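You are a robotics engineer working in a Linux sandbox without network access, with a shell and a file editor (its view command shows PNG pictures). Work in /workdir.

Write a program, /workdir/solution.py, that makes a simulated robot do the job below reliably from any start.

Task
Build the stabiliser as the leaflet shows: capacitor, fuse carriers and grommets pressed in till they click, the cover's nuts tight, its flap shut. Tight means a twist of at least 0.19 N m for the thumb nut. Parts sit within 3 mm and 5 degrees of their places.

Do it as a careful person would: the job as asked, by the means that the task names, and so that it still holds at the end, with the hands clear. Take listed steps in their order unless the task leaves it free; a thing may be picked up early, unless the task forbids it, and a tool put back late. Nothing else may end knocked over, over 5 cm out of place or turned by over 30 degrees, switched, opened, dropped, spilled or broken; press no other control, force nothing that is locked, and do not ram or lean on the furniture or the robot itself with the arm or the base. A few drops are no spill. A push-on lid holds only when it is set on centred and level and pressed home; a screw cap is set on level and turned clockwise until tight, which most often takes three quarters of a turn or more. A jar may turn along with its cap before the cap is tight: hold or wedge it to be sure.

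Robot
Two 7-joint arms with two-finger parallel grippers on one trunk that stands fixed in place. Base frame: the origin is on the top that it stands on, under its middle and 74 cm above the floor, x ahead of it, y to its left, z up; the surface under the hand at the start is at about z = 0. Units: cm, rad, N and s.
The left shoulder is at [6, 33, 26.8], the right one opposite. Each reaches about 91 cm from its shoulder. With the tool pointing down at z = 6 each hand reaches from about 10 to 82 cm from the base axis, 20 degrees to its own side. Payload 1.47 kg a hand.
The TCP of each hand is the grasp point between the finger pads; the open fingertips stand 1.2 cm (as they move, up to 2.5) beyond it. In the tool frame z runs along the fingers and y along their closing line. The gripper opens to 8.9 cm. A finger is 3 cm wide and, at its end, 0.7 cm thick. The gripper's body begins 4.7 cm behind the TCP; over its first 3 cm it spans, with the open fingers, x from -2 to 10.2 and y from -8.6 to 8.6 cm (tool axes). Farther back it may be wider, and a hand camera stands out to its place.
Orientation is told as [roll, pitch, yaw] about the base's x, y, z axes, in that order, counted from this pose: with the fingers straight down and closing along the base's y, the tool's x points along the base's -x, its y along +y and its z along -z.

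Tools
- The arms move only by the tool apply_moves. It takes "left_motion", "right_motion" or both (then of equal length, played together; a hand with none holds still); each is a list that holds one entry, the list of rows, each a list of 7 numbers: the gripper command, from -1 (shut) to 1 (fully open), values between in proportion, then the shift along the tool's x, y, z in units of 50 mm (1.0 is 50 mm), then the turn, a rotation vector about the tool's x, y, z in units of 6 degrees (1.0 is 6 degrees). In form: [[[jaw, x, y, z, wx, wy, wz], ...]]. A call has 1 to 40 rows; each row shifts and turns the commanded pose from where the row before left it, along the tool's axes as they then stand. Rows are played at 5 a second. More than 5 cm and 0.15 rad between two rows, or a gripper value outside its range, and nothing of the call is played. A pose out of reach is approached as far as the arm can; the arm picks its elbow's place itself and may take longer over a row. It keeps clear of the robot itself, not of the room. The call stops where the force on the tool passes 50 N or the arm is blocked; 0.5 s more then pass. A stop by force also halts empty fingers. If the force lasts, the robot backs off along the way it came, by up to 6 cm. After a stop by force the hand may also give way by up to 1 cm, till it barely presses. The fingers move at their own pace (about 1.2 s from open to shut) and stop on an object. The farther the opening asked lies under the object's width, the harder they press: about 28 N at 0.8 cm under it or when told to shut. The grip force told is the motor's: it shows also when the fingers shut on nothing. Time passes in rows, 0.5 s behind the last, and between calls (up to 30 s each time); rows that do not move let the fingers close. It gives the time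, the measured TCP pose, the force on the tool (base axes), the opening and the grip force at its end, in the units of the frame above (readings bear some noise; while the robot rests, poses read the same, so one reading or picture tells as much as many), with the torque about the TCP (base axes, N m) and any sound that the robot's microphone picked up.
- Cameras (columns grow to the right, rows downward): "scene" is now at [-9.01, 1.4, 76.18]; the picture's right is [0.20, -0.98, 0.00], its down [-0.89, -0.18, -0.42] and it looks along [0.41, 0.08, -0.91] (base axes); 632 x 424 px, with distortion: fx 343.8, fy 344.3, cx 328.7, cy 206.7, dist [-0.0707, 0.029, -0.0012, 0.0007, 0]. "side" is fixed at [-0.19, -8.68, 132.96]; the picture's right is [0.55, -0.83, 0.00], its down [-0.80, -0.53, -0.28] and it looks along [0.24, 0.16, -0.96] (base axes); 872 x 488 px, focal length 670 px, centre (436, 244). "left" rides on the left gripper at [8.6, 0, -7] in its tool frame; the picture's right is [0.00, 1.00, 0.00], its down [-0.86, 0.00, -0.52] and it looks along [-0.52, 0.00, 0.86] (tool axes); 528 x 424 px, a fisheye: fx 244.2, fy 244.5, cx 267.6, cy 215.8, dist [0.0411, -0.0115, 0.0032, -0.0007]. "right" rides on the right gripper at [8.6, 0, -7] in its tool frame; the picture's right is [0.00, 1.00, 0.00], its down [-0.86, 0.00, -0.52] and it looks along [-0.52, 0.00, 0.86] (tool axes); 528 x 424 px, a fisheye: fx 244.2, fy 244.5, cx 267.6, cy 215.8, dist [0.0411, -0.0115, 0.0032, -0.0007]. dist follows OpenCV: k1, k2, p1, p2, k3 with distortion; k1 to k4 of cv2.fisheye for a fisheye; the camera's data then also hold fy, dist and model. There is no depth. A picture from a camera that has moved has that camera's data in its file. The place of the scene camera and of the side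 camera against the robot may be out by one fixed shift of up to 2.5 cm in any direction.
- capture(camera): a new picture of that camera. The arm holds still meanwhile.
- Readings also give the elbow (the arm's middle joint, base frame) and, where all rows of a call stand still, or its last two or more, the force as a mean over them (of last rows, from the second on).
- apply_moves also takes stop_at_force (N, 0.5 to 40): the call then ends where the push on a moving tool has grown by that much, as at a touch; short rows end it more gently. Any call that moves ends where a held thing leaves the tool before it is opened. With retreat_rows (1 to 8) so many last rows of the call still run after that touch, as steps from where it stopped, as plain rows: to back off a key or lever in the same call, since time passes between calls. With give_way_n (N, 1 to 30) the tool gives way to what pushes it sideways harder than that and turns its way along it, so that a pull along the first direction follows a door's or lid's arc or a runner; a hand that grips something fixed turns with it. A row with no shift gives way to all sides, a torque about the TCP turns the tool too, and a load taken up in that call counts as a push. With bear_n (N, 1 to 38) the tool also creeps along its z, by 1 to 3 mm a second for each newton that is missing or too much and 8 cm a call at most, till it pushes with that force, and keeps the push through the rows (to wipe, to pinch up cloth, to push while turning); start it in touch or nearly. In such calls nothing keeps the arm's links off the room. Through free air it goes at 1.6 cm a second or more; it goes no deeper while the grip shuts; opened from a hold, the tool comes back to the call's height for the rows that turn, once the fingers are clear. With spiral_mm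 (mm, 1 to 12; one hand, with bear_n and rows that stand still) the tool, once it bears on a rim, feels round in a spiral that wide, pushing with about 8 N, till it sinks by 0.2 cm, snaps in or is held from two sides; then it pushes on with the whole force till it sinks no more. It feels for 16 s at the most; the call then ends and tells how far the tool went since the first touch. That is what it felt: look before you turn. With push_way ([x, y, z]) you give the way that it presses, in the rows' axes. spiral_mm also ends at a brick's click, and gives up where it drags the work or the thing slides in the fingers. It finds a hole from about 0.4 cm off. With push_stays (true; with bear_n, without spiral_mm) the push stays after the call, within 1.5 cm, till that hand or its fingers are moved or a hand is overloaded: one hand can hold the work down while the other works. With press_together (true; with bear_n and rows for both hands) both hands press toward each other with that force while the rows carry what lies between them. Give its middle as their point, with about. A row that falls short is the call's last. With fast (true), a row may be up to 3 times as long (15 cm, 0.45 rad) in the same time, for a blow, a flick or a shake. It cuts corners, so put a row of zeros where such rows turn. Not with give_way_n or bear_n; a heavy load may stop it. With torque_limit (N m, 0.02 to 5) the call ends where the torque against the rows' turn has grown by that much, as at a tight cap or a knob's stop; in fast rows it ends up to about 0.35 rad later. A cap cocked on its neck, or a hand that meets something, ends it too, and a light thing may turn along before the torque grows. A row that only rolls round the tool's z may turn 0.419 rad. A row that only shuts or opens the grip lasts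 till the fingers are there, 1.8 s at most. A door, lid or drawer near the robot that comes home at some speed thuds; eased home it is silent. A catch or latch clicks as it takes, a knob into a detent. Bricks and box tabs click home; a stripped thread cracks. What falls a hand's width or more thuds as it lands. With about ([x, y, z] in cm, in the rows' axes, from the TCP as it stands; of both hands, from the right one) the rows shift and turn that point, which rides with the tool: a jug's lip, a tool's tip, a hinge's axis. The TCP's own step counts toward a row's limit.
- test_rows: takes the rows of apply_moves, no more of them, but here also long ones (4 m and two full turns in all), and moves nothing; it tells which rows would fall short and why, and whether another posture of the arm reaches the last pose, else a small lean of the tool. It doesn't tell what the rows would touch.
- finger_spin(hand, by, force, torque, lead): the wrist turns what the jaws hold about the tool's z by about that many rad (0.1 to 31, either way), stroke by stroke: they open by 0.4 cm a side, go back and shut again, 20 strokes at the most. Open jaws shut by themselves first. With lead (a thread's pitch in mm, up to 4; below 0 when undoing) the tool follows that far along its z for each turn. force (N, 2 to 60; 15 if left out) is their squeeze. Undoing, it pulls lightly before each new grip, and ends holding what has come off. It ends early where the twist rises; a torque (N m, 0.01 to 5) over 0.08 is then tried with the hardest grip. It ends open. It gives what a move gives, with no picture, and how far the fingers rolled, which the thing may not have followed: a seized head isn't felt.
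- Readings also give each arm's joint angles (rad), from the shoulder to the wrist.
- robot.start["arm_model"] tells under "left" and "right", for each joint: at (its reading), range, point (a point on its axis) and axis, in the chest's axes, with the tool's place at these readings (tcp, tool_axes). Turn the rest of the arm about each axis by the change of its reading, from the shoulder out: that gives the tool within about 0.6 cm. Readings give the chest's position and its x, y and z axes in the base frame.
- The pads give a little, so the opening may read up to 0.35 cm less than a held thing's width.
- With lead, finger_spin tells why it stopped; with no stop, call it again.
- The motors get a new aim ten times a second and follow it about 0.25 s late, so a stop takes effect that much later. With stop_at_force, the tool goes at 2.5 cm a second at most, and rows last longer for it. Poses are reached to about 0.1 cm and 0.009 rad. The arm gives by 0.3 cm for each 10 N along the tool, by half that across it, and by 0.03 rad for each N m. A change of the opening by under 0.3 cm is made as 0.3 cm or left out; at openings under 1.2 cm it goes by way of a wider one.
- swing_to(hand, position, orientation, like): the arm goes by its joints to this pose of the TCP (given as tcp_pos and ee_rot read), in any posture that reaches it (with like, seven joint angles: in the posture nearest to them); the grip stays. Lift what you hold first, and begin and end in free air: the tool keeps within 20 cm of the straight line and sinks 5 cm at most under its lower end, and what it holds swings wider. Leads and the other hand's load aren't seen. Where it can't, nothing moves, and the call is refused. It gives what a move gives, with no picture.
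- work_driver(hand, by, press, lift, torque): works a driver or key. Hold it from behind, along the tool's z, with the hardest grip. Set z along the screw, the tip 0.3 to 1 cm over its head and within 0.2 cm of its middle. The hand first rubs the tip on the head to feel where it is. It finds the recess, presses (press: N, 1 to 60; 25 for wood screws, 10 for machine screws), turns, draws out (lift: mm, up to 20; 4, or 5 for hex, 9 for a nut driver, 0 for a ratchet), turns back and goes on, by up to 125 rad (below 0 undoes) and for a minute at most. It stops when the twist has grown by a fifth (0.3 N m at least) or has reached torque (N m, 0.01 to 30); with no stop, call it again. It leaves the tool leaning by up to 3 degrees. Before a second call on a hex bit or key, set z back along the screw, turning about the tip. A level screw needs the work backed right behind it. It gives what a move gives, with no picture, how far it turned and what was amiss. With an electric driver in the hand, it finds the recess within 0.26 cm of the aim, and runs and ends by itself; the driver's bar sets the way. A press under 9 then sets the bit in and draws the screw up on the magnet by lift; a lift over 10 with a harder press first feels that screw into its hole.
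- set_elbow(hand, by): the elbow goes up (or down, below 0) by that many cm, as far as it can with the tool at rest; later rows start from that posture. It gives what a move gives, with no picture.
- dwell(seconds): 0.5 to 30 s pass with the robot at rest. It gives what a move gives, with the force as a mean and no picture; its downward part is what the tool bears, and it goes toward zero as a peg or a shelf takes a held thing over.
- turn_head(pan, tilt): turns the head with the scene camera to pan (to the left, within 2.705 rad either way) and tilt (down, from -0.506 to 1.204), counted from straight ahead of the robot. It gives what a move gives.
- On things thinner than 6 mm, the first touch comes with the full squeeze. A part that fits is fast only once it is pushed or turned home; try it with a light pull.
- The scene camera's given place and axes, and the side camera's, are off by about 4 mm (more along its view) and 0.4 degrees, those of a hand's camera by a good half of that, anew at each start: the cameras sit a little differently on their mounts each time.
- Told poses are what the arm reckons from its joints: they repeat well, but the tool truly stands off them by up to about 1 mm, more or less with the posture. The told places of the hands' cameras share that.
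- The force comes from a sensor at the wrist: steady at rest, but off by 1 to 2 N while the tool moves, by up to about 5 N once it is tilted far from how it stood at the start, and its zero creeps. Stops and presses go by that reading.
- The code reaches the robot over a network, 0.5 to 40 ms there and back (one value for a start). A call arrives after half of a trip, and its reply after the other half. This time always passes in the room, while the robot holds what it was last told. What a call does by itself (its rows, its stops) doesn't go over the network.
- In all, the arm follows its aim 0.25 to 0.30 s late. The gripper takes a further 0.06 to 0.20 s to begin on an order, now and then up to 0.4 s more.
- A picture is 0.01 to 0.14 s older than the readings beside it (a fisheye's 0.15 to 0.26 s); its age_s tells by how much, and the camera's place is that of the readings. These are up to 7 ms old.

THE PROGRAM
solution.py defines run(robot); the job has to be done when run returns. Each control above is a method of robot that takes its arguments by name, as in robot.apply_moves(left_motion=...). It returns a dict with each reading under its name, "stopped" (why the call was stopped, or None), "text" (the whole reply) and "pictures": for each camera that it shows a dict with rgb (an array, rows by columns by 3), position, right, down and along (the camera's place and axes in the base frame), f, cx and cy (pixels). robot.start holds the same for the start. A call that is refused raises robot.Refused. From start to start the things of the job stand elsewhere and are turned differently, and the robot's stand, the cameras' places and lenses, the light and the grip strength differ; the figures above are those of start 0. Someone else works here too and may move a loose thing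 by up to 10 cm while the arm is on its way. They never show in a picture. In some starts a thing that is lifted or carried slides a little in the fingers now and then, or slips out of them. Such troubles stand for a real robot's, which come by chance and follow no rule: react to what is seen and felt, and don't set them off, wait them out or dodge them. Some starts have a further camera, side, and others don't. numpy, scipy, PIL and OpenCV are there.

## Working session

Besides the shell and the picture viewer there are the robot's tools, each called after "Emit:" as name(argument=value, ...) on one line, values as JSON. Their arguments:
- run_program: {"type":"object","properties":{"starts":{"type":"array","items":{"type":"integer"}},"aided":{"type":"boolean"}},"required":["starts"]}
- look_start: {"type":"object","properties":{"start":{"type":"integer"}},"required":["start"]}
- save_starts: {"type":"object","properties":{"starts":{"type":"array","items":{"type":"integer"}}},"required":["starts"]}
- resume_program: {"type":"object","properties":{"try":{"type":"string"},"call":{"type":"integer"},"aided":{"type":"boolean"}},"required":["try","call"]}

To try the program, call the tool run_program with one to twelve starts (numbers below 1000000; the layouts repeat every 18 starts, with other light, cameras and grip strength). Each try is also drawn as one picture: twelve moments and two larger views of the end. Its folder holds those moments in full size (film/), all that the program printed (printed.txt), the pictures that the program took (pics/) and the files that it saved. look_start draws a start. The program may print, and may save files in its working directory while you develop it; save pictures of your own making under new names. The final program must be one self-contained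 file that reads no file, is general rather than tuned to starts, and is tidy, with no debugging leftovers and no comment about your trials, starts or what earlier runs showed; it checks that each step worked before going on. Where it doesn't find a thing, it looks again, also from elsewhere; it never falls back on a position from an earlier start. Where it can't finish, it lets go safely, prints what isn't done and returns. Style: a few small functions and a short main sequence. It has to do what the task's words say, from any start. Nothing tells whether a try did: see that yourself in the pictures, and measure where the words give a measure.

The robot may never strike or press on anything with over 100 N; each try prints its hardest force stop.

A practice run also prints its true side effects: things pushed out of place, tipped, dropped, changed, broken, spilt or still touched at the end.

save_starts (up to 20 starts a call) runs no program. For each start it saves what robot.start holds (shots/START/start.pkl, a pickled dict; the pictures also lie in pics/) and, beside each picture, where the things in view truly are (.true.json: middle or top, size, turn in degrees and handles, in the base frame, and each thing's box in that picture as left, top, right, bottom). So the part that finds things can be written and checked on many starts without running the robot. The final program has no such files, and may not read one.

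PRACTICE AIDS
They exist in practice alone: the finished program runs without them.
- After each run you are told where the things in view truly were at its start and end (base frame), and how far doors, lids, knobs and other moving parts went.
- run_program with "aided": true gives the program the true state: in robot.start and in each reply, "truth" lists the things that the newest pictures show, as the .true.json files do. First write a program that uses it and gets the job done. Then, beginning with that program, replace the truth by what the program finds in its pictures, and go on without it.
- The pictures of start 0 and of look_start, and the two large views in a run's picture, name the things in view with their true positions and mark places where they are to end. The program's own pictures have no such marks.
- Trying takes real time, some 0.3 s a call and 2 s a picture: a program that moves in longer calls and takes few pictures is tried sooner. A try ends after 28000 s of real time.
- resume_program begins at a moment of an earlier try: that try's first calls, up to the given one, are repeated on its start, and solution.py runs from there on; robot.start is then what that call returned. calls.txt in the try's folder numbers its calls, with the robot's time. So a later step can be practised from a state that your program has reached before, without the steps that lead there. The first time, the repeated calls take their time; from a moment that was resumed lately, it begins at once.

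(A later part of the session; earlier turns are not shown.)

View /workdir/v/m.png

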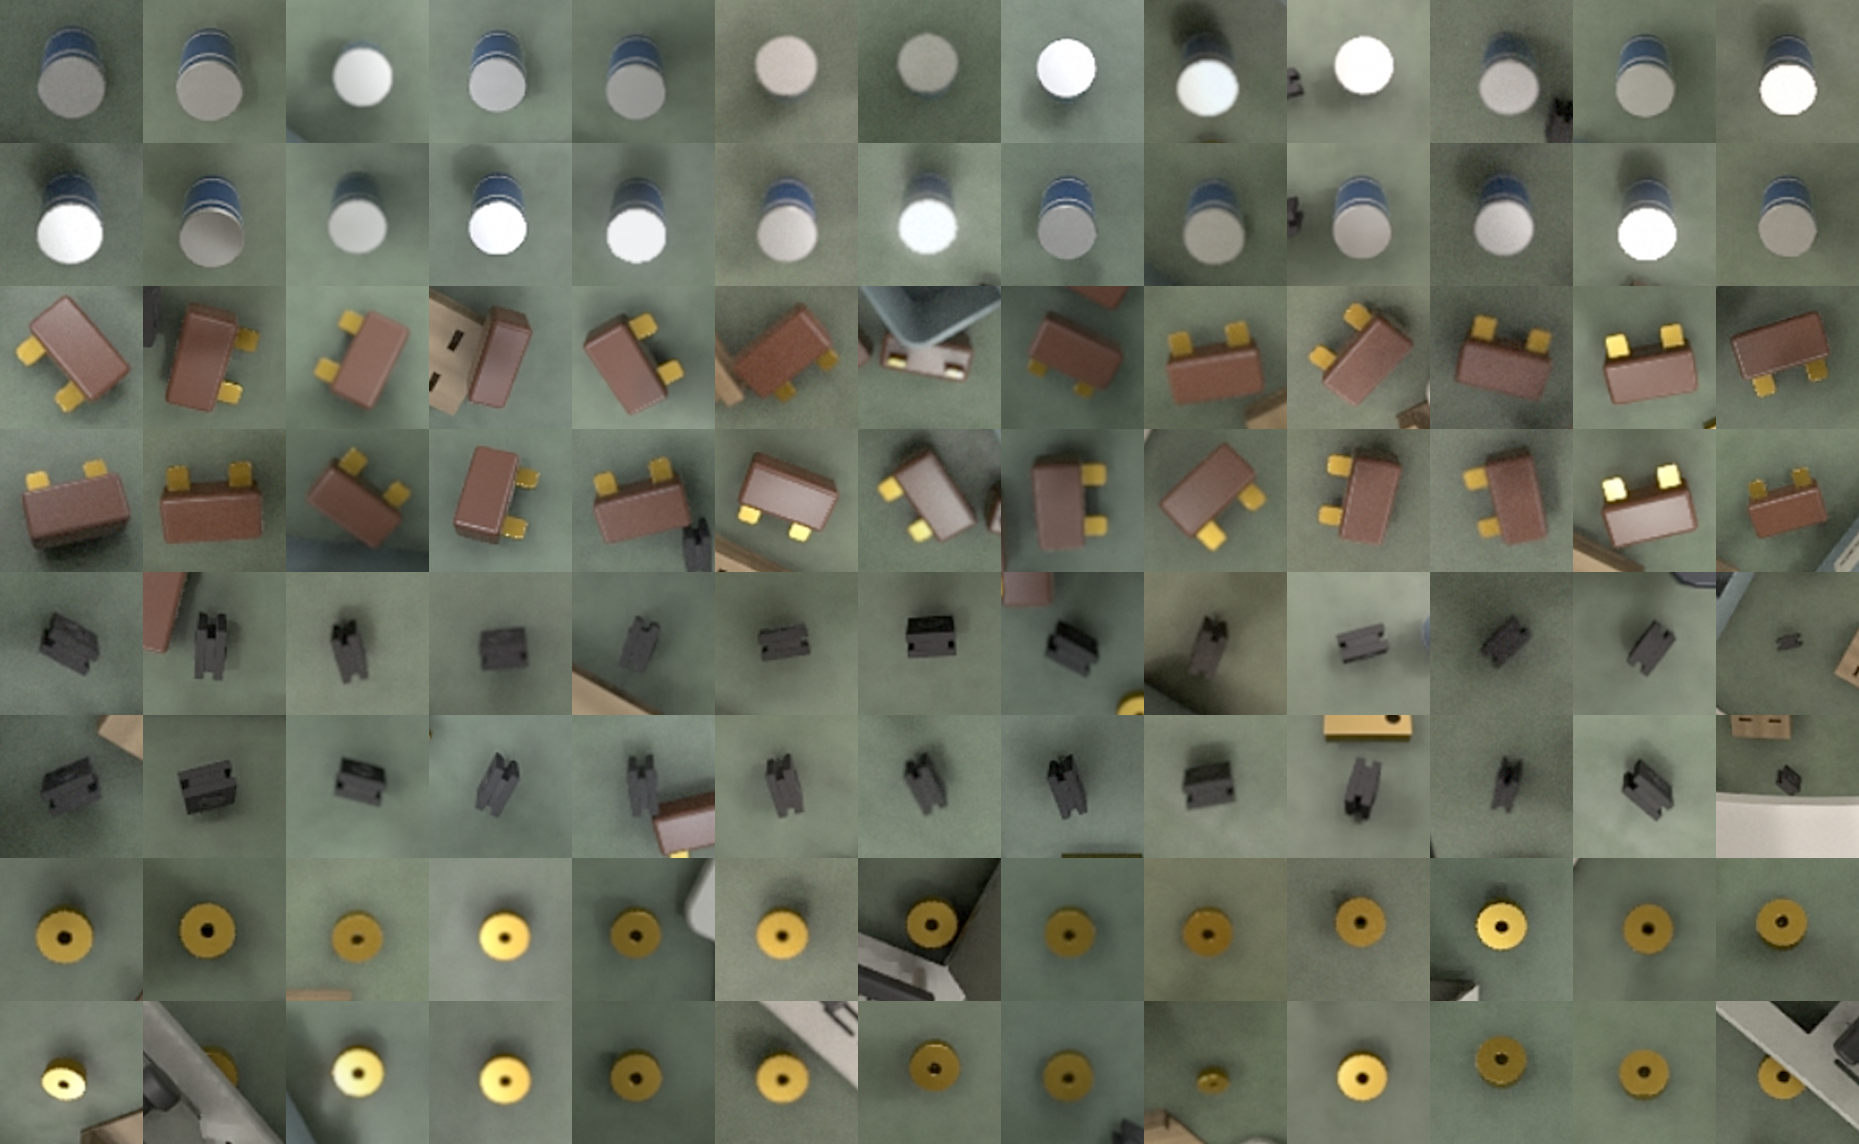

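```bash
cd /workdir && ls && ls src dev tools && wc -l src/*.py dev/*.py && cat src/a_shapes.py src/c_pictures.py
```

```text
__pycache__
dev
pics
prog.py
runs
shots
solution.py
src
start0
tools
v
dev:
__pycache__
cam.py
debug.py
fake.py
kin.py
lib.py
meas.py
xl7.npy
xr7.npy

src:
a_shapes.py
c_pictures.py
e_room.py
f_arm.py
g_look.py

tools:
build.py
montage.py
truth.py
  133 src/a_shapes.py
   68 src/c_pictures.py
   76 src/e_room.py
  184 src/f_arm.py
   79 src/g_look.py
   48 dev/cam.py
   25 dev/debug.py
   25 dev/fake.py
   43 dev/kin.py
   71 dev/lib.py
   72 dev/meas.py
  824 total
"""Builds the voltage stabiliser of the leaflet.

The hand cameras map the table and find each part by matching a small solid model to their
pictures. A part is then picked up, checked in the fingers and put in its place; one that lies
the wrong way up is first stood up on a free patch of table. Lengths are in cm, poses are 4 x 4
matrices, and most functions take whole stacks of poses at once.
"""
import itertools

import cv2
import numpy as np
from scipy import ndimage
from scipy.optimize import least_squares
from scipy.spatial import cKDTree
from scipy.spatial.transform import Rotation


class Trouble(Exception):
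    """A step did not go as planned."""


# ---------------------------------------------------------------------------- poses

inv = np.linalg.inv
norm = np.linalg.norm
DOWN = np.diag([-1.0, 1, -1, 1])
CUBE = np.array(list(itertools.product((-1, 1), repeat=3)))


def shift(x=0, y=0, z=0):
    offset = np.stack(np.broadcast_arrays(x, y, z), -1)
    pose = np.tile(np.eye(4), offset.shape[:-1] + (1, 1))
    pose[..., :3, 3] = offset
    return pose


def turn(axis, degrees):
    return nudge(np.radians(degrees)[..., None] * np.eye(6)[3 + "xyz".index(axis)])


def nudge(step):
    """The pose of a shift and a rotation vector, six numbers in all."""
    step = np.asarray(step, float)
    pose = shift(step[..., 0], step[..., 1], step[..., 2])
    pose[..., :3, :3] = Rotation.from_rotvec(step[..., 3:].reshape(-1, 3)).as_matrix().reshape(step.shape[:-1] + (3, 3))
    return pose


def step_of(pose):
    """The reverse of nudge."""
    spin = Rotation.from_matrix(pose[..., :3, :3].reshape(-1, 3, 3)).as_rotvec()
    return np.concatenate([pose[..., :3, 3], spin.reshape(pose.shape[:-2] + (3,))], -1)


def chain(*stacks):
    """Every product of one pose from each stack."""
    result = np.eye(4)[None]
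    for stack in stacks:
        result = (result[:, None] @ np.reshape(stack, (-1, 4, 4))).reshape(-1, 4, 4)
    return result


def place(pose, points):
    return np.asarray(points, float) @ np.swapaxes(pose[..., :3, :3], -1, -2) + pose[..., None, :3, 3]


def origin(pose):
    return pose[..., :3, 3]


def around(count):
    return turn("z", np.arange(count) * 360 / count)


# ---------------------------------------------------------------------------- shapes

def box(colour, x, y, z):
    return colour, *zip(x, y, z), False


def disc(colour, x, y, radius, z):
    return colour, (x - radius, y - radius, z[0]), (x + radius, y + radius, z[1]), True


def span(middle, half):
    return middle - half, middle + half


class Solid:
    """A shape made of coloured boxes and upright cylinders."""

    def __init__(self, *pieces):
        self.pieces = pieces
        self.colours, low, high, is_round = zip(*pieces)
        low, high = np.minimum(low, high), np.maximum(low, high)
        self.middle, self.half, self.round = (high + low) / 2, (high - low) / 2, np.array(is_round)
        self.corners = np.array(list(itertools.product(*zip(low.min(0), high.max(0)))))
        self.centre = self.corners.mean(0)

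    def distance(self, points):
        """How far the points are outside the shape."""
        offset = abs(points[..., None, :] - self.middle)
        out = offset - self.half
        radial = norm(offset[..., :2], axis=-1, keepdims=True) - self.half[:, :1]
        out[..., :2] = np.where(self.round[:, None], radial * [1, 0] - [0, 99], out[..., :2])
        return (norm(np.maximum(out, 0), axis=-1) + np.minimum(out.max(-1), 0)).min(-1)

    def balls(self, least=0.0):
        """Balls (x, y, z, radius) that fill the shape."""
        rows = []
        for middle, half in zip(self.middle, self.half):
            radius = max(half.min(), least)
            room = np.maximum(half - radius, 0)
            steps = [np.linspace(-r, r, int(np.ceil(1.3 * r / radius)) + 1) for r in room]
            rows += [[*(middle + offset), radius] for offset in itertools.product(*steps)]
        return np.array(rows)


def fingertip(opening):
    """How far the fingers reach beyond the TCP."""
    return np.sqrt(5.8 ** 2 - (opening / 2 - 0.8) ** 2) - 3.3


def gripper(opening):
    tip, pad = fingertip(opening), opening / 2
    fingers = [box("black", span(0, x), (side * (pad + near), side * (pad + far)), (tip - back, tip - front))
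               for side in (-1, 1)
               for x, near, far, front, back in ((1.5, 0, 0.7, 0, 0.8), (1.5, 0, 1.25, 0.8, 4),
                                                 (1, 0.2, 3, 4, 6.4), (1, 1.3, 4.7, 6, 8.6))]
    return Solid(*fingers,
                 box("white", span(0, 3), span(0, 5.8), (-11, -4.4)), box("white", span(0, 4.3), span(0, 5.5), (-17, -9)),
                 box("white", (-6.6, -2.6), span(0, 2.6), (-13.6, -7.1)),
                 box("black", (6.8, 11.2), span(0, 2.2), (-10.2, -5.8)), box("black", (3, 8.5), span(0, 1.9), (-13.3, -8.5)))
# ---------------------------------------------------------------------------- pictures

class View:
    """A picture with its camera. Colours are told as logarithms, against the green of the table."""

    def __init__(self, picture, tool=None, opening=0.0, mount=np.eye(4)):
        self.told = shift(*picture["position"])
        axes = np.transpose([picture["right"], picture["down"], picture["along"]])
        self.told[:3, :3] = Rotation.from_matrix(axes).as_matrix()
        self.pose, self.tool, self.opening = self.told @ mount, tool, opening
        self.focus = np.array([picture["f"], picture.get("fy", picture["f"])])
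        self.centre = np.array([picture["cx"], picture["cy"]])
        self.bend, self.fisheye = picture.get("dist", np.zeros(5)), picture.get("model") == "fisheye"
        self.rgb = np.asarray(picture["rgb"], np.float32)
        self.size = np.array(self.rgb.shape[1::-1])
        smooth = np.log(cv2.GaussianBlur(self.rgb, (0, 0), 0.8) + 8)
        self.clear = self.unhidden(tool, opening)
        self.table = self.table_colour(smooth[self.clear][::7])
        self.colour = (smooth - self.table) @ TONES.T
        self.green = (abs(self.colour[..., 1]) < 0.06) & (abs(self.colour[..., 2]) < 0.08) & self.clear & (abs(self.colour[..., 0] + 0.1) < 0.7)

    def unhidden(self, tool, opening):
        """The pixels that show the room, and neither the gripper nor the rim of the lens."""
        mask = np.ones(self.rgb.shape[:2], np.uint8)
        if tool is not None:
            column, row = np.meshgrid(*map(np.arange, self.size)) - self.centre[:, None, None]
            mask[(np.hypot(column, row) > 265) | (row > 138)] = 0
            fingers = gripper(opening)
            for middle, half in zip(fingers.middle[:8], fingers.half[:8]):
                outline = self.project(place(tool, middle + (half + 0.2) * CUBE))
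                cv2.fillConvexPoly(mask, cv2.convexHull(outline.round().astype(np.int32)), 0)
        return mask > 0

    def table_colour(self, pixels):
        tone = pixels @ TONES.T
        pick = tone[:, 1] > np.percentile(tone[:, 1], 70)
        for _ in range(5):
            pick = norm(tone[:, 1:] - np.median(tone[pick, 1:], 0), axis=1) < 0.06
        return np.median(pixels[pick], 0)

    def project(self, points):
        """Pixels of points; what lies behind the camera goes far outside the picture."""
        local = (points - origin(self.pose)) @ self.pose[:3, :3]
        off_axis = np.hypot(local[..., 0], local[..., 1]) + 1e-9
        angle = np.arctan2(off_axis, local[..., 2])
        k, r = self.bend, angle if self.fisheye else np.tan(np.minimum(angle, 1.5))
        s = r * r
        r = r * (1 + s * (k[0] + s * (k[1] + s * (k[2] + s * k[3]))) if self.fisheye else 1 + s * (k[0] + s * k[1]))
        return local[..., :2] * (np.where(angle < 1.2, r, 9) / off_axis)[..., None] * self.focus + self.centre

    def rays(self, pixels):
        """Directions of a hand camera's pixels."""
        flat = (pixels - self.centre) / self.focus
        angle = r = norm(flat, axis=-1, keepdims=True) + 1e-9
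        for _ in range(6):
            angle = r / np.polyval([*self.bend[::-1], 1], angle * angle)
        return np.concatenate([flat / r * np.sin(angle), np.cos(angle)], -1) @ self.pose[:3, :3].T

    def read(self, image, pixels):
        """The image's values at the nearest pixels, zero outside it."""
        inside = ((pixels >= 0) & (pixels < self.size - 1)).all(-1)
        index = np.where(inside[..., None], pixels + 0.5, 0).astype(int)
        values = image[index[..., 1], index[..., 0]]
        values[~inside] = 0
        return values


TONES = np.array([[1 / 3, 1 / 3, 1 / 3], [-0.5, 1, -0.5], [0.5, 0, -0.5]], np.float32)
```

```bash
cd /workdir && cat src/e_room.py src/f_arm.py src/g_look.py
```

```text
# ---------------------------------------------------------------------------- the room

CELL = 0.5
FLOOR = np.stack(np.meshgrid(np.arange(-3, 72, CELL), np.arange(-80, 64, CELL), [0.0], indexing="ij"), -1)[:, :, 0]
LEVELS = np.array([0.3, 1, 1.7, 2.5, 3.5, 4.7, 6, 7.5, 9, 12, 15, 18, 21, 24, 28])
MAST = Solid(disc("black", 0, 0, 6, (0, 2)), box("black", (-4, 5), span(0, 4), (0, 12)),
             box("black", (-6, 3), span(0, 3), (0, 70)), box("black", (-16, 0), span(0, 9), (66, 90)))


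def crease(views, along, across, axis):
    """The first place across at which a dark line runs over the green: the foot of a wall, or None."""
    grid = np.zeros((len(across), len(along), 3))
    grid[..., axis], grid[..., 1 - axis] = across[:, None], along
    dips = []
    for view in views:
        pixels = view.project(grid)
        light = np.where(view.read((view.colour[..., 1] > -0.12) & view.clear, pixels), view.read(view.colour[..., 0], pixels), np.nan)
        dips.append(np.roll(light, 5, 0) + np.roll(light, -5, 0) - 2 * light)
    dips = np.ma.masked_invalid(np.hstack(dips)[5:-5])
    depth = np.where(dips.count(1) > 20, np.ma.median(dips, 1).filled(0), 0)
    first = np.argmax(depth > 0.3)
    return across[5 + first + depth[first:first + 8].argmax()] if depth[first] > 0.3 else None


class Room:
    """What the arms have to keep clear of: walls, known things, and a height map of all the rest."""

    def __init__(self):
        self.right, self.back = -99.0, 99.0
        self.free = np.zeros(FLOOR.shape[:2] + LEVELS.shape, bool)
        self.things = {}
        self.index()

    def find_walls(self, views, doubt):
        right = crease(views, np.arange(-2, 65, 0.5), np.arange(-40, -100, -0.4), 1)
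        back = crease(views, np.arange(-70, -25, 0.5), np.arange(55, 100, 0.4), 0)
        self.right = self.right if right is None else right + doubt
        self.back = self.back if back is None else back - doubt

    def carve(self, view):
        """Frees the space through which the view sees bare table."""
        bare = ndimage.binary_erosion(view.green)
        for k, z in enumerate(LEVELS):
            self.free[..., k] |= view.read(bare, view.project(FLOOR + [0, 0, z]))

    def index(self):
        self.height = np.where(self.free.any(2), LEVELS[self.free.argmax(2)], LEVELS[-1]) * ~self.free[..., 0]
        lower = ndimage.minimum_filter(self.height, 3)
        skin = [FLOOR[(self.height >= z) & (lower < z) | (self.height == z)] + [0, 0, z] for z in LEVELS]
        self.tree = cKDTree(np.vstack(skin + [[[0, 0, -9]]]))

    def wall_distance(self, centres):
        return np.minimum(centres[..., 1] - self.right, self.back - centres[..., 0])

    def give_way(self, centres, radii):
        """Takes the side wall to be nearer than thought if an arm was stopped close to it."""
        reach = (centres[:, 1] - radii).min()
        if reach < self.right + 5:
            self.right = max(self.right, reach) + 1.5

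    def gap(self, centres, radii, without=None):
        """The least clearance of each set of balls, up to 3 cm."""
        near = np.minimum(np.minimum(centres[..., 2], self.wall_distance(centres)), radii + 3)
        low = centres[..., 2] - radii < LEVELS[-1] + 3
        near[low] = np.minimum(near[low], self.tree.query(centres[low], distance_upper_bound=radii.max() + 3)[0])
        for name, (solid, pose) in [("mast", (MAST, np.eye(4))), *self.things.items()]:
            local = place(inv(pose), centres)
            close = norm(np.maximum(abs(local - solid.centre) - solid.corners[-1] + solid.centre, 0), axis=-1) < near
            if name != without and close.any():
                near[close] = np.minimum(near[close], solid.distance(local[close]))
        return (near - radii).min(-1)

    def hides(self, point, eyes):
        """Whether something stands between a point and each of the eyes."""
        ways = (eyes - point) / norm(eyes - point, axis=1, keepdims=True)
        return self.gap(point + ways[:, None] * np.arange(6, 18, 0.5)[:, None], np.array([0.5])) < 0
# ---------------------------------------------------------------------------- the arms

OPEN = 8.9
# The right arm stretched upright, from its shoulder: link, the two ends of a rod, and its radius with a margin.
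LINKS = [(0, (0, 0, -24), (0, 0, -2), 7), (2, (0, 7, 0), (0, 7, 11.5), 6.8), (2, (0, 0, 2), (0, 0, 23), 5.8),
         (3, (2, 1, 26), (5.2, 2, 29.3), 6), (4, (5.2, -7, 29.3), (-2.5, -7, 37.5), 7),
         (4, (-2.5, 0, 37.5), (-2.5, 0, 49), 5.7), (5, (-2.5, -4, 54), (-2.5, -5.5, 63.5), 6),
         (6, (-2.5, 2, 63.5), (-10.1, 0, 61), 5.5), (6, (-10.1, 0, 64), (-10.1, 0, 71), 5.5)]
SEEDS = [(swivel, lean) for swivel in (0, -0.6, 0.6, -1.2, 1.2) for lean in (-0.5, 0.5)]


class Arm:
    """One arm: its kinematics, its clearances and its motions."""

    def __init__(self, robot, side, room):
        self.robot, self.side, self.room, self.other = robot, side, room, None
        model, chest = robot.start["arm_model"][side], np.array(robot.start["chest position"])
        self.zero, self.limits = np.array(model["at"]), np.array(model["range"])
        self.points = np.array(model["point"]) + chest
        self.axes = np.array(model["axis"]) / norm(model["axis"], axis=1, keepdims=True)
        self.twists = np.zeros((7, 4, 4))
        self.twists[:, :3, :3] = np.cross(np.eye(3), self.axes[:, None])
        self.twists[:, :3, 3] = np.cross(self.points, self.axes)
        self.tool = shift(*(model["tcp"] + chest))
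        self.tool[:3, :3] = Rotation.from_matrix(np.transpose(model["tool_axes"])).as_matrix()
        self.sense = np.sign(self.axes[0, 2])
        rods = [(link, point * [1, self.sense, 1] + self.points[0], radius) for link, a, b, radius in LINKS
                for point in np.linspace(a, b, int(norm(np.subtract(a, b)) / 5) + 2)]
        self.link, centres, self.radii = map(np.array, zip(*rods))
        self.centres = place(inv(self.frames(np.zeros(7))[self.link]), centres[:, None])
        self.take(robot.start)
        self.opening, self.load, self.parked = self.width, np.zeros((0, 4)), False
        self.eye, self.mount = inv(self.pose) @ View(robot.start["pictures"][side]).told, np.eye(4)

    def take(self, reply):
        self.reply = reply
        self.pose = shift(*reply[self.side + "_tcp_pos"]) @ DOWN
        self.pose[:3, :3] = Rotation.from_euler("xyz", reply[self.side + "_ee_rot"]).as_matrix() @ DOWN[:3, :3]
        self.joints = np.array(reply[self.side + "_joint angles"])
        self.width, self.force = reply[self.side + "_gripper_width"], np.array(reply[self.side + "_force"])

    def frames(self, joints):
        """How each link is displaced at these joint angles."""
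        frames = [np.broadcast_to(np.eye(4), joints.shape[:-1] + (4, 4))]
        for twist, angle in zip(self.twists, np.moveaxis(joints - self.zero, -1, 0)[..., None, None]):
            frames.append(frames[-1] @ (np.eye(4) + np.sin(angle) * twist + (1 - np.cos(angle)) * (twist @ twist)))
        return np.stack(frames, -3)

    def solve(self, goals, joints, rounds=25):
        """The joint angles nearest to the given ones that reach the goals, and whether they do."""
        for _ in range(rounds):
            frames = self.frames(joints)
            tool = frames[:, 7] @ self.tool
            axes = (frames[:, :7, :3, :3] @ self.axes[..., None])[..., 0]
            levers = origin(tool)[:, None] - place(frames[:, :7], self.points[:, None])[:, :, 0]
            jacobian = np.concatenate([np.cross(axes, levers) / 30, axes], -1)
            spin = step_of(goals @ inv(tool))[:, 3:]
            error = np.hstack([(origin(goals) - origin(tool)) / 30, spin])
            step = (jacobian @ np.linalg.solve(np.swapaxes(jacobian, 1, 2) @ jacobian + 1e-3 * np.eye(6), error[..., None]))[..., 0]
            joints = joints + step / np.maximum(1, 2.5 * abs(step).max(1, keepdims=True))
        return joints, norm(error, axis=1) < 0.004

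    def slack(self, joints):
        return np.minimum(joints - self.limits[:, 0], self.limits[:, 1] - joints).min(-1)

    def body(self, joints):
        return place(self.frames(joints)[..., self.link, :, :], self.centres)[..., 0, :]

    def hand(self, opening=None):
        """Balls that fill the gripper and what it holds, in the tool's frame."""
        return np.vstack([gripper(max(self.width, 0) if opening is None else opening).balls(), self.load])

    def gap(self, joints, hand=None):
        """The clearance of the arm in these postures; the hand is kept off the room too if it is given."""
        balls = gripper(4.0).balls(1.5) if hand is None else hand
        body, tips = self.body(joints), place(self.frames(joints)[:, 7] @ self.tool, balls[:, :3])
        centres, radii = np.concatenate([body, tips], 1), np.r_[self.radii, balls[:, 3]]
        outer, inner = np.r_[self.link >= 6, np.ones(len(balls), bool)], self.link <= 2
        other, palm = self.other, gripper(OPEN).balls(3)
        theirs = np.vstack([other.body(other.joints), place(other.pose, palm[:, :3])])
        gaps = [self.room.gap(body[:, ~inner], self.radii[~inner]), (self.room.wall_distance(body) - self.radii).min(1),
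                between(centres, radii, theirs[None], np.r_[other.radii, palm[:, 3]] + 1),
                between(centres[:, outer], radii[outer], body[:, inner], self.radii[inner])]
        return np.min(gaps + ([] if hand is None else [self.room.gap(tips, balls[:, 3])]), 0)

    def rate(self, joints, reached):
        """How awkward these postures are; infinite where they will not do."""
        cost = np.full(len(joints), np.inf)
        good = reached & (self.slack(joints) > 0.12)
        if good.any():
            gap, joints = self.gap(joints[good]), joints[good]
            cost[good] = (np.where(gap > 0, 0.4 * (3 - gap), np.inf) + 0.4 * abs(joints[:, 2]) + 0.15 * abs(joints[:, 4])
                          + 3 * np.maximum(0.5 - self.slack(joints), 0) + 3 * np.maximum(0.5 - joints[:, [3, 5]].min(1), 0)
                          + np.maximum(-0.9 - joints[:, 1], 0))
        return cost

    def postures(self, *stages):
        """For each series of poses the best posture to begin it in, and its cost."""
        wrist = place(stages[0], [[0, 0, -25]])[:, 0] - self.points[0]
        bearing = np.arctan2(wrist[:, 1], wrist[:, 0])
        roll = bearing - np.arctan2(stages[0][:, 1, 1], stages[0][:, 0, 1]) - np.pi / 2
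        seeds = np.zeros((len(SEEDS), len(wrist), 7)) + [0, 0, 0, 1.8, 0, 1.4, 0]
        for seed, (swivel, lean) in zip(seeds, SEEDS):
            seed[:, 0], seed[:, 1], seed[:, 2], seed[:, 6] = self.sense * bearing + swivel, lean, -swivel, self.sense * roll
        first, reached = self.solve(np.tile(stages[0], (len(SEEDS), 1, 1)), seeds.reshape(-1, 7))
        joints = first = (first + np.pi) % (2 * np.pi) - np.pi
        cost = self.rate(first, reached)
        for stage in stages[1:]:
            joints, reached = self.solve(np.tile(stage, (len(SEEDS), 1, 1)), joints, 8)
            cost = np.maximum(cost, self.rate(joints, reached & np.isfinite(cost)))
        cost = (cost + 0.1 * norm(first - self.joints, axis=1)).reshape(len(SEEDS), -1)
        return first.reshape(seeds.shape)[cost.argmin(0), np.arange(len(wrist))], cost.min(0)

    def passable(self, start, end):
        """Whether the arm can swing straight between two postures."""
        share = np.linspace(0, 1, int(abs(end - start).max() / 0.06) + 3)[:, None]
        path = start + share * (end - start)
        gaps, track = self.gap(path, self.hand()), origin(self.frames(path)[:, 7] @ self.tool)
        straight = track[0] + share * (track[-1] - track[0])
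        return (gaps.min() > min(1.2, gaps[0] - 0.15, max(gaps[-1], 0) - 0.15)
                and norm(track - straight, axis=1).max() < 17 and track[:, 2].min() > straight[:, 2].min() - 4)

    def route(self, end):
        """Postures that lead to the given one through free air."""
        if self.passable(self.joints, end):
            return [end]
        ends = np.array([self.joints, end])
        tools = self.frames(ends)[:, 7] @ self.tool
        scatter = np.random.default_rng(0).normal(size=(200, 7)) * [0.5, 0.3, 0.3, 0.3, 0.1, 0.3, 0.3] * np.linspace(0, 1.2, 200)[:, None]
        for rise in (5, 12):
            (up, over), _ = self.solve(shift(z=rise) @ tools, ends)
            vias = (up + over) / 2 + scatter
            vias = vias[(self.rate(vias, True) < 2.2) & (self.gap(vias, self.hand()) > 1.2)]
            for route in [[via, end] for via in vias[:6]] + [[up, over, end]] + [[up, via, over, end] for via in vias[:20]]:
                if self.slack(np.array(route)).min() > 0.05 and all(map(self.passable, [self.joints] + route, route)):
                    return route
        raise Trouble("the arm finds no free way")

    def swing(self, joints, pose=None):
        pose = self.frames(joints)[7] @ self.tool if pose is None else pose
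        angles = Rotation.from_matrix((pose @ DOWN)[:3, :3]).as_euler("xyz")
        try:
            self.take(self.robot.swing_to(hand=self.side, position=origin(pose).tolist(),
                                          orientation=angles.tolist(), like=joints.tolist()))
        except self.robot.Refused as refusal:
            raise Trouble("the arm cannot swing there") from refusal
        self.parked = False

    def travel(self, goal, joints):
        """Swings to a pose, in the given posture. Where the arm meets something it goes back a stage."""
        for via in self.route(joints):
            before = self.joints
            self.swing(via, goal if via is joints else None)
            if self.reply["stopped"] and "blocked" in self.reply["stopped"]:
                self.room.give_way(self.body(self.joints), self.radii)
                self.swing(before)
                raise Trouble("the arm met something")
            if self.reply["stopped"] or norm(self.body(self.joints) - self.body(via), axis=1).max() > 4:
                raise Trouble("the swing went amiss")

    def line(self, goal, opening=None, pace=2.5, pause=1, **options):
        """Moves the tool straight to a pose, by pace cm a row. Tells whether it got there unhindered."""
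        self.opening = self.opening if opening is None else opening
        step = step_of(inv(self.pose) @ goal)
        count = int(min(max(norm(step[:3]) / pace, norm(step[3:]) / 0.1), 36)) + 1
        shifts = Rotation.from_rotvec(np.arange(count)[:, None] / count * step[3:]).inv().apply(step[:3] / count)
        jaw = float(np.clip(2 * self.opening / OPEN - 1, -1, 1))
        rows = [[jaw, *(row / 5).tolist(), *(np.degrees(step[3:]) / count / 6).tolist()] for row in shifts]
        self.take(self.robot.apply_moves(**{self.side + "_motion": [rows + [[jaw] + [0] * 6] * pause]}, **options))
        return not self.reply["stopped"] and "out of reach" not in self.reply["text"]

    def grip(self, opening):
        self.opening = opening
        row = [float(np.clip(2 * opening / OPEN - 1, -1, 1))] + [0] * 6
        self.take(self.robot.apply_moves(**{self.side + "_motion": [[row] * 3]}))

    def picture(self):
        return View(self.robot.capture(camera=self.side)["pictures"][self.side], self.pose, self.width, self.mount)


def between(centres, radii, others, other_radii):
    """The least gap between two sets of balls."""
    squares = (centres ** 2).sum(-1)[..., None] + (others ** 2).sum(-1)[:, None] - 2 * centres @ np.swapaxes(others, 1, 2)
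    return (np.sqrt(abs(squares)) - radii[:, None] - other_radii).min((1, 2))
# ---------------------------------------------------------------------------- looking

SURVEY = {"left": [(28, 10), (40, 34), (22, 28), (12, 10), (42, 8)],
          "right": [(28, -12), (44, -20), (46, -44), (28, -42), (12, -16)]}


def cheapest(arms, goals, extra=0.0, tries=6):
    """Takes one of the arms to the most convenient of the goals. Returns that arm."""
    plans = []
    for arm in arms:
        hand = arm.hand()
        room = arm.room.gap(place(goals, hand[:, :3]), hand[:, 3])
        free = np.flatnonzero((room > 1.5) & np.isfinite(extra))
        if len(free):
            joints, cost = arm.postures(goals[free])
            cost += np.broadcast_to(extra, len(goals))[free] + (0 if arm.other.parked else 1.5)
            plans += [(cost[k], arm, goals[free[k]], joints[k]) for k in np.argsort(cost)[:tries] if np.isfinite(cost[k])]
    for _, arm, goal, joints in sorted(plans, key=lambda plan: plan[0]):
        try:
            arm.travel(goal, joints)
            return arm
        except Trouble:
            continue
    raise Trouble("no arm can get there")


def park(arm):
    """Takes the arm up and out of the way."""
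    if not arm.parked:
        x, y, _ = arm.points[0]
        cheapest([arm], chain(shift(x + np.array([[20], [28]]), y + np.sign(y) * np.array([-8, 0, 8]), 50), around(8), DOWN))
        arm.parked = True


def look(arms, point, distances=(20, 26), pitches=(0, 15, 31, 45), apart=()):
    """Takes a picture of a point, from a side that is in plain sight and unlike those of the views in apart."""
    room, goals, extra = arms[0].room, [], []
    for distance in distances:
        turned = chain(around(12), turn("y", np.array(pitches)), DOWN)
        sight = (turned @ arms[0].eye @ turn("x", 8))[:, :3, 2]
        eyes = point - distance * sight
        goals.append(shift(*(eyes - origin(turned @ arms[0].eye)).T) @ turned)
        cost = 0.12 * distance + 3 * room.hides(point, eyes)
        for view in apart:
            likeness = -sight @ (origin(view.pose) - point) / norm(origin(view.pose) - point)
            cost = cost + 4 * np.maximum(0, 0.8 - np.arccos(np.clip(likeness, -1, 1)))
        extra.append(cost)
    arm = cheapest(arms, np.vstack(goals), np.concatenate(extra))
    return arm.picture()


def survey(arms):
    """Maps the table from above with both hand cameras."""
    room, views = arms[0].room, []
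    for arm in arms:
        park(arm.other)
        for x, y in SURVEY[arm.side]:
            try:
                views.append(look([arm], np.array([x, max(y, room.right + 12), 0]), (29, 35, 44), (23, 38)))
            except Trouble:
                continue
            room.carve(views[-1])
            room.index()
    room.find_walls(views, 0.5)
    return views


def wake(robot):
    """Sets up the arms and takes a first look at the walls with the head."""
    room = Room()
    left, right = arms = [Arm(robot, side, room) for side in ("left", "right")]
    left.other, right.other = right, left
    views = [View(robot.start["pictures"]["scene"])]
    robot.turn_head(pan=-0.6, tilt=1.05)
    views.append(View(robot.capture(camera="scene")["pictures"]["scene"]))
    room.find_walls(views, 2.5)
    for arm in arms:
        arm.line(shift(z=max(35 - origin(arm.pose)[2], 0)) @ arm.pose, OPEN)
    return arms
```

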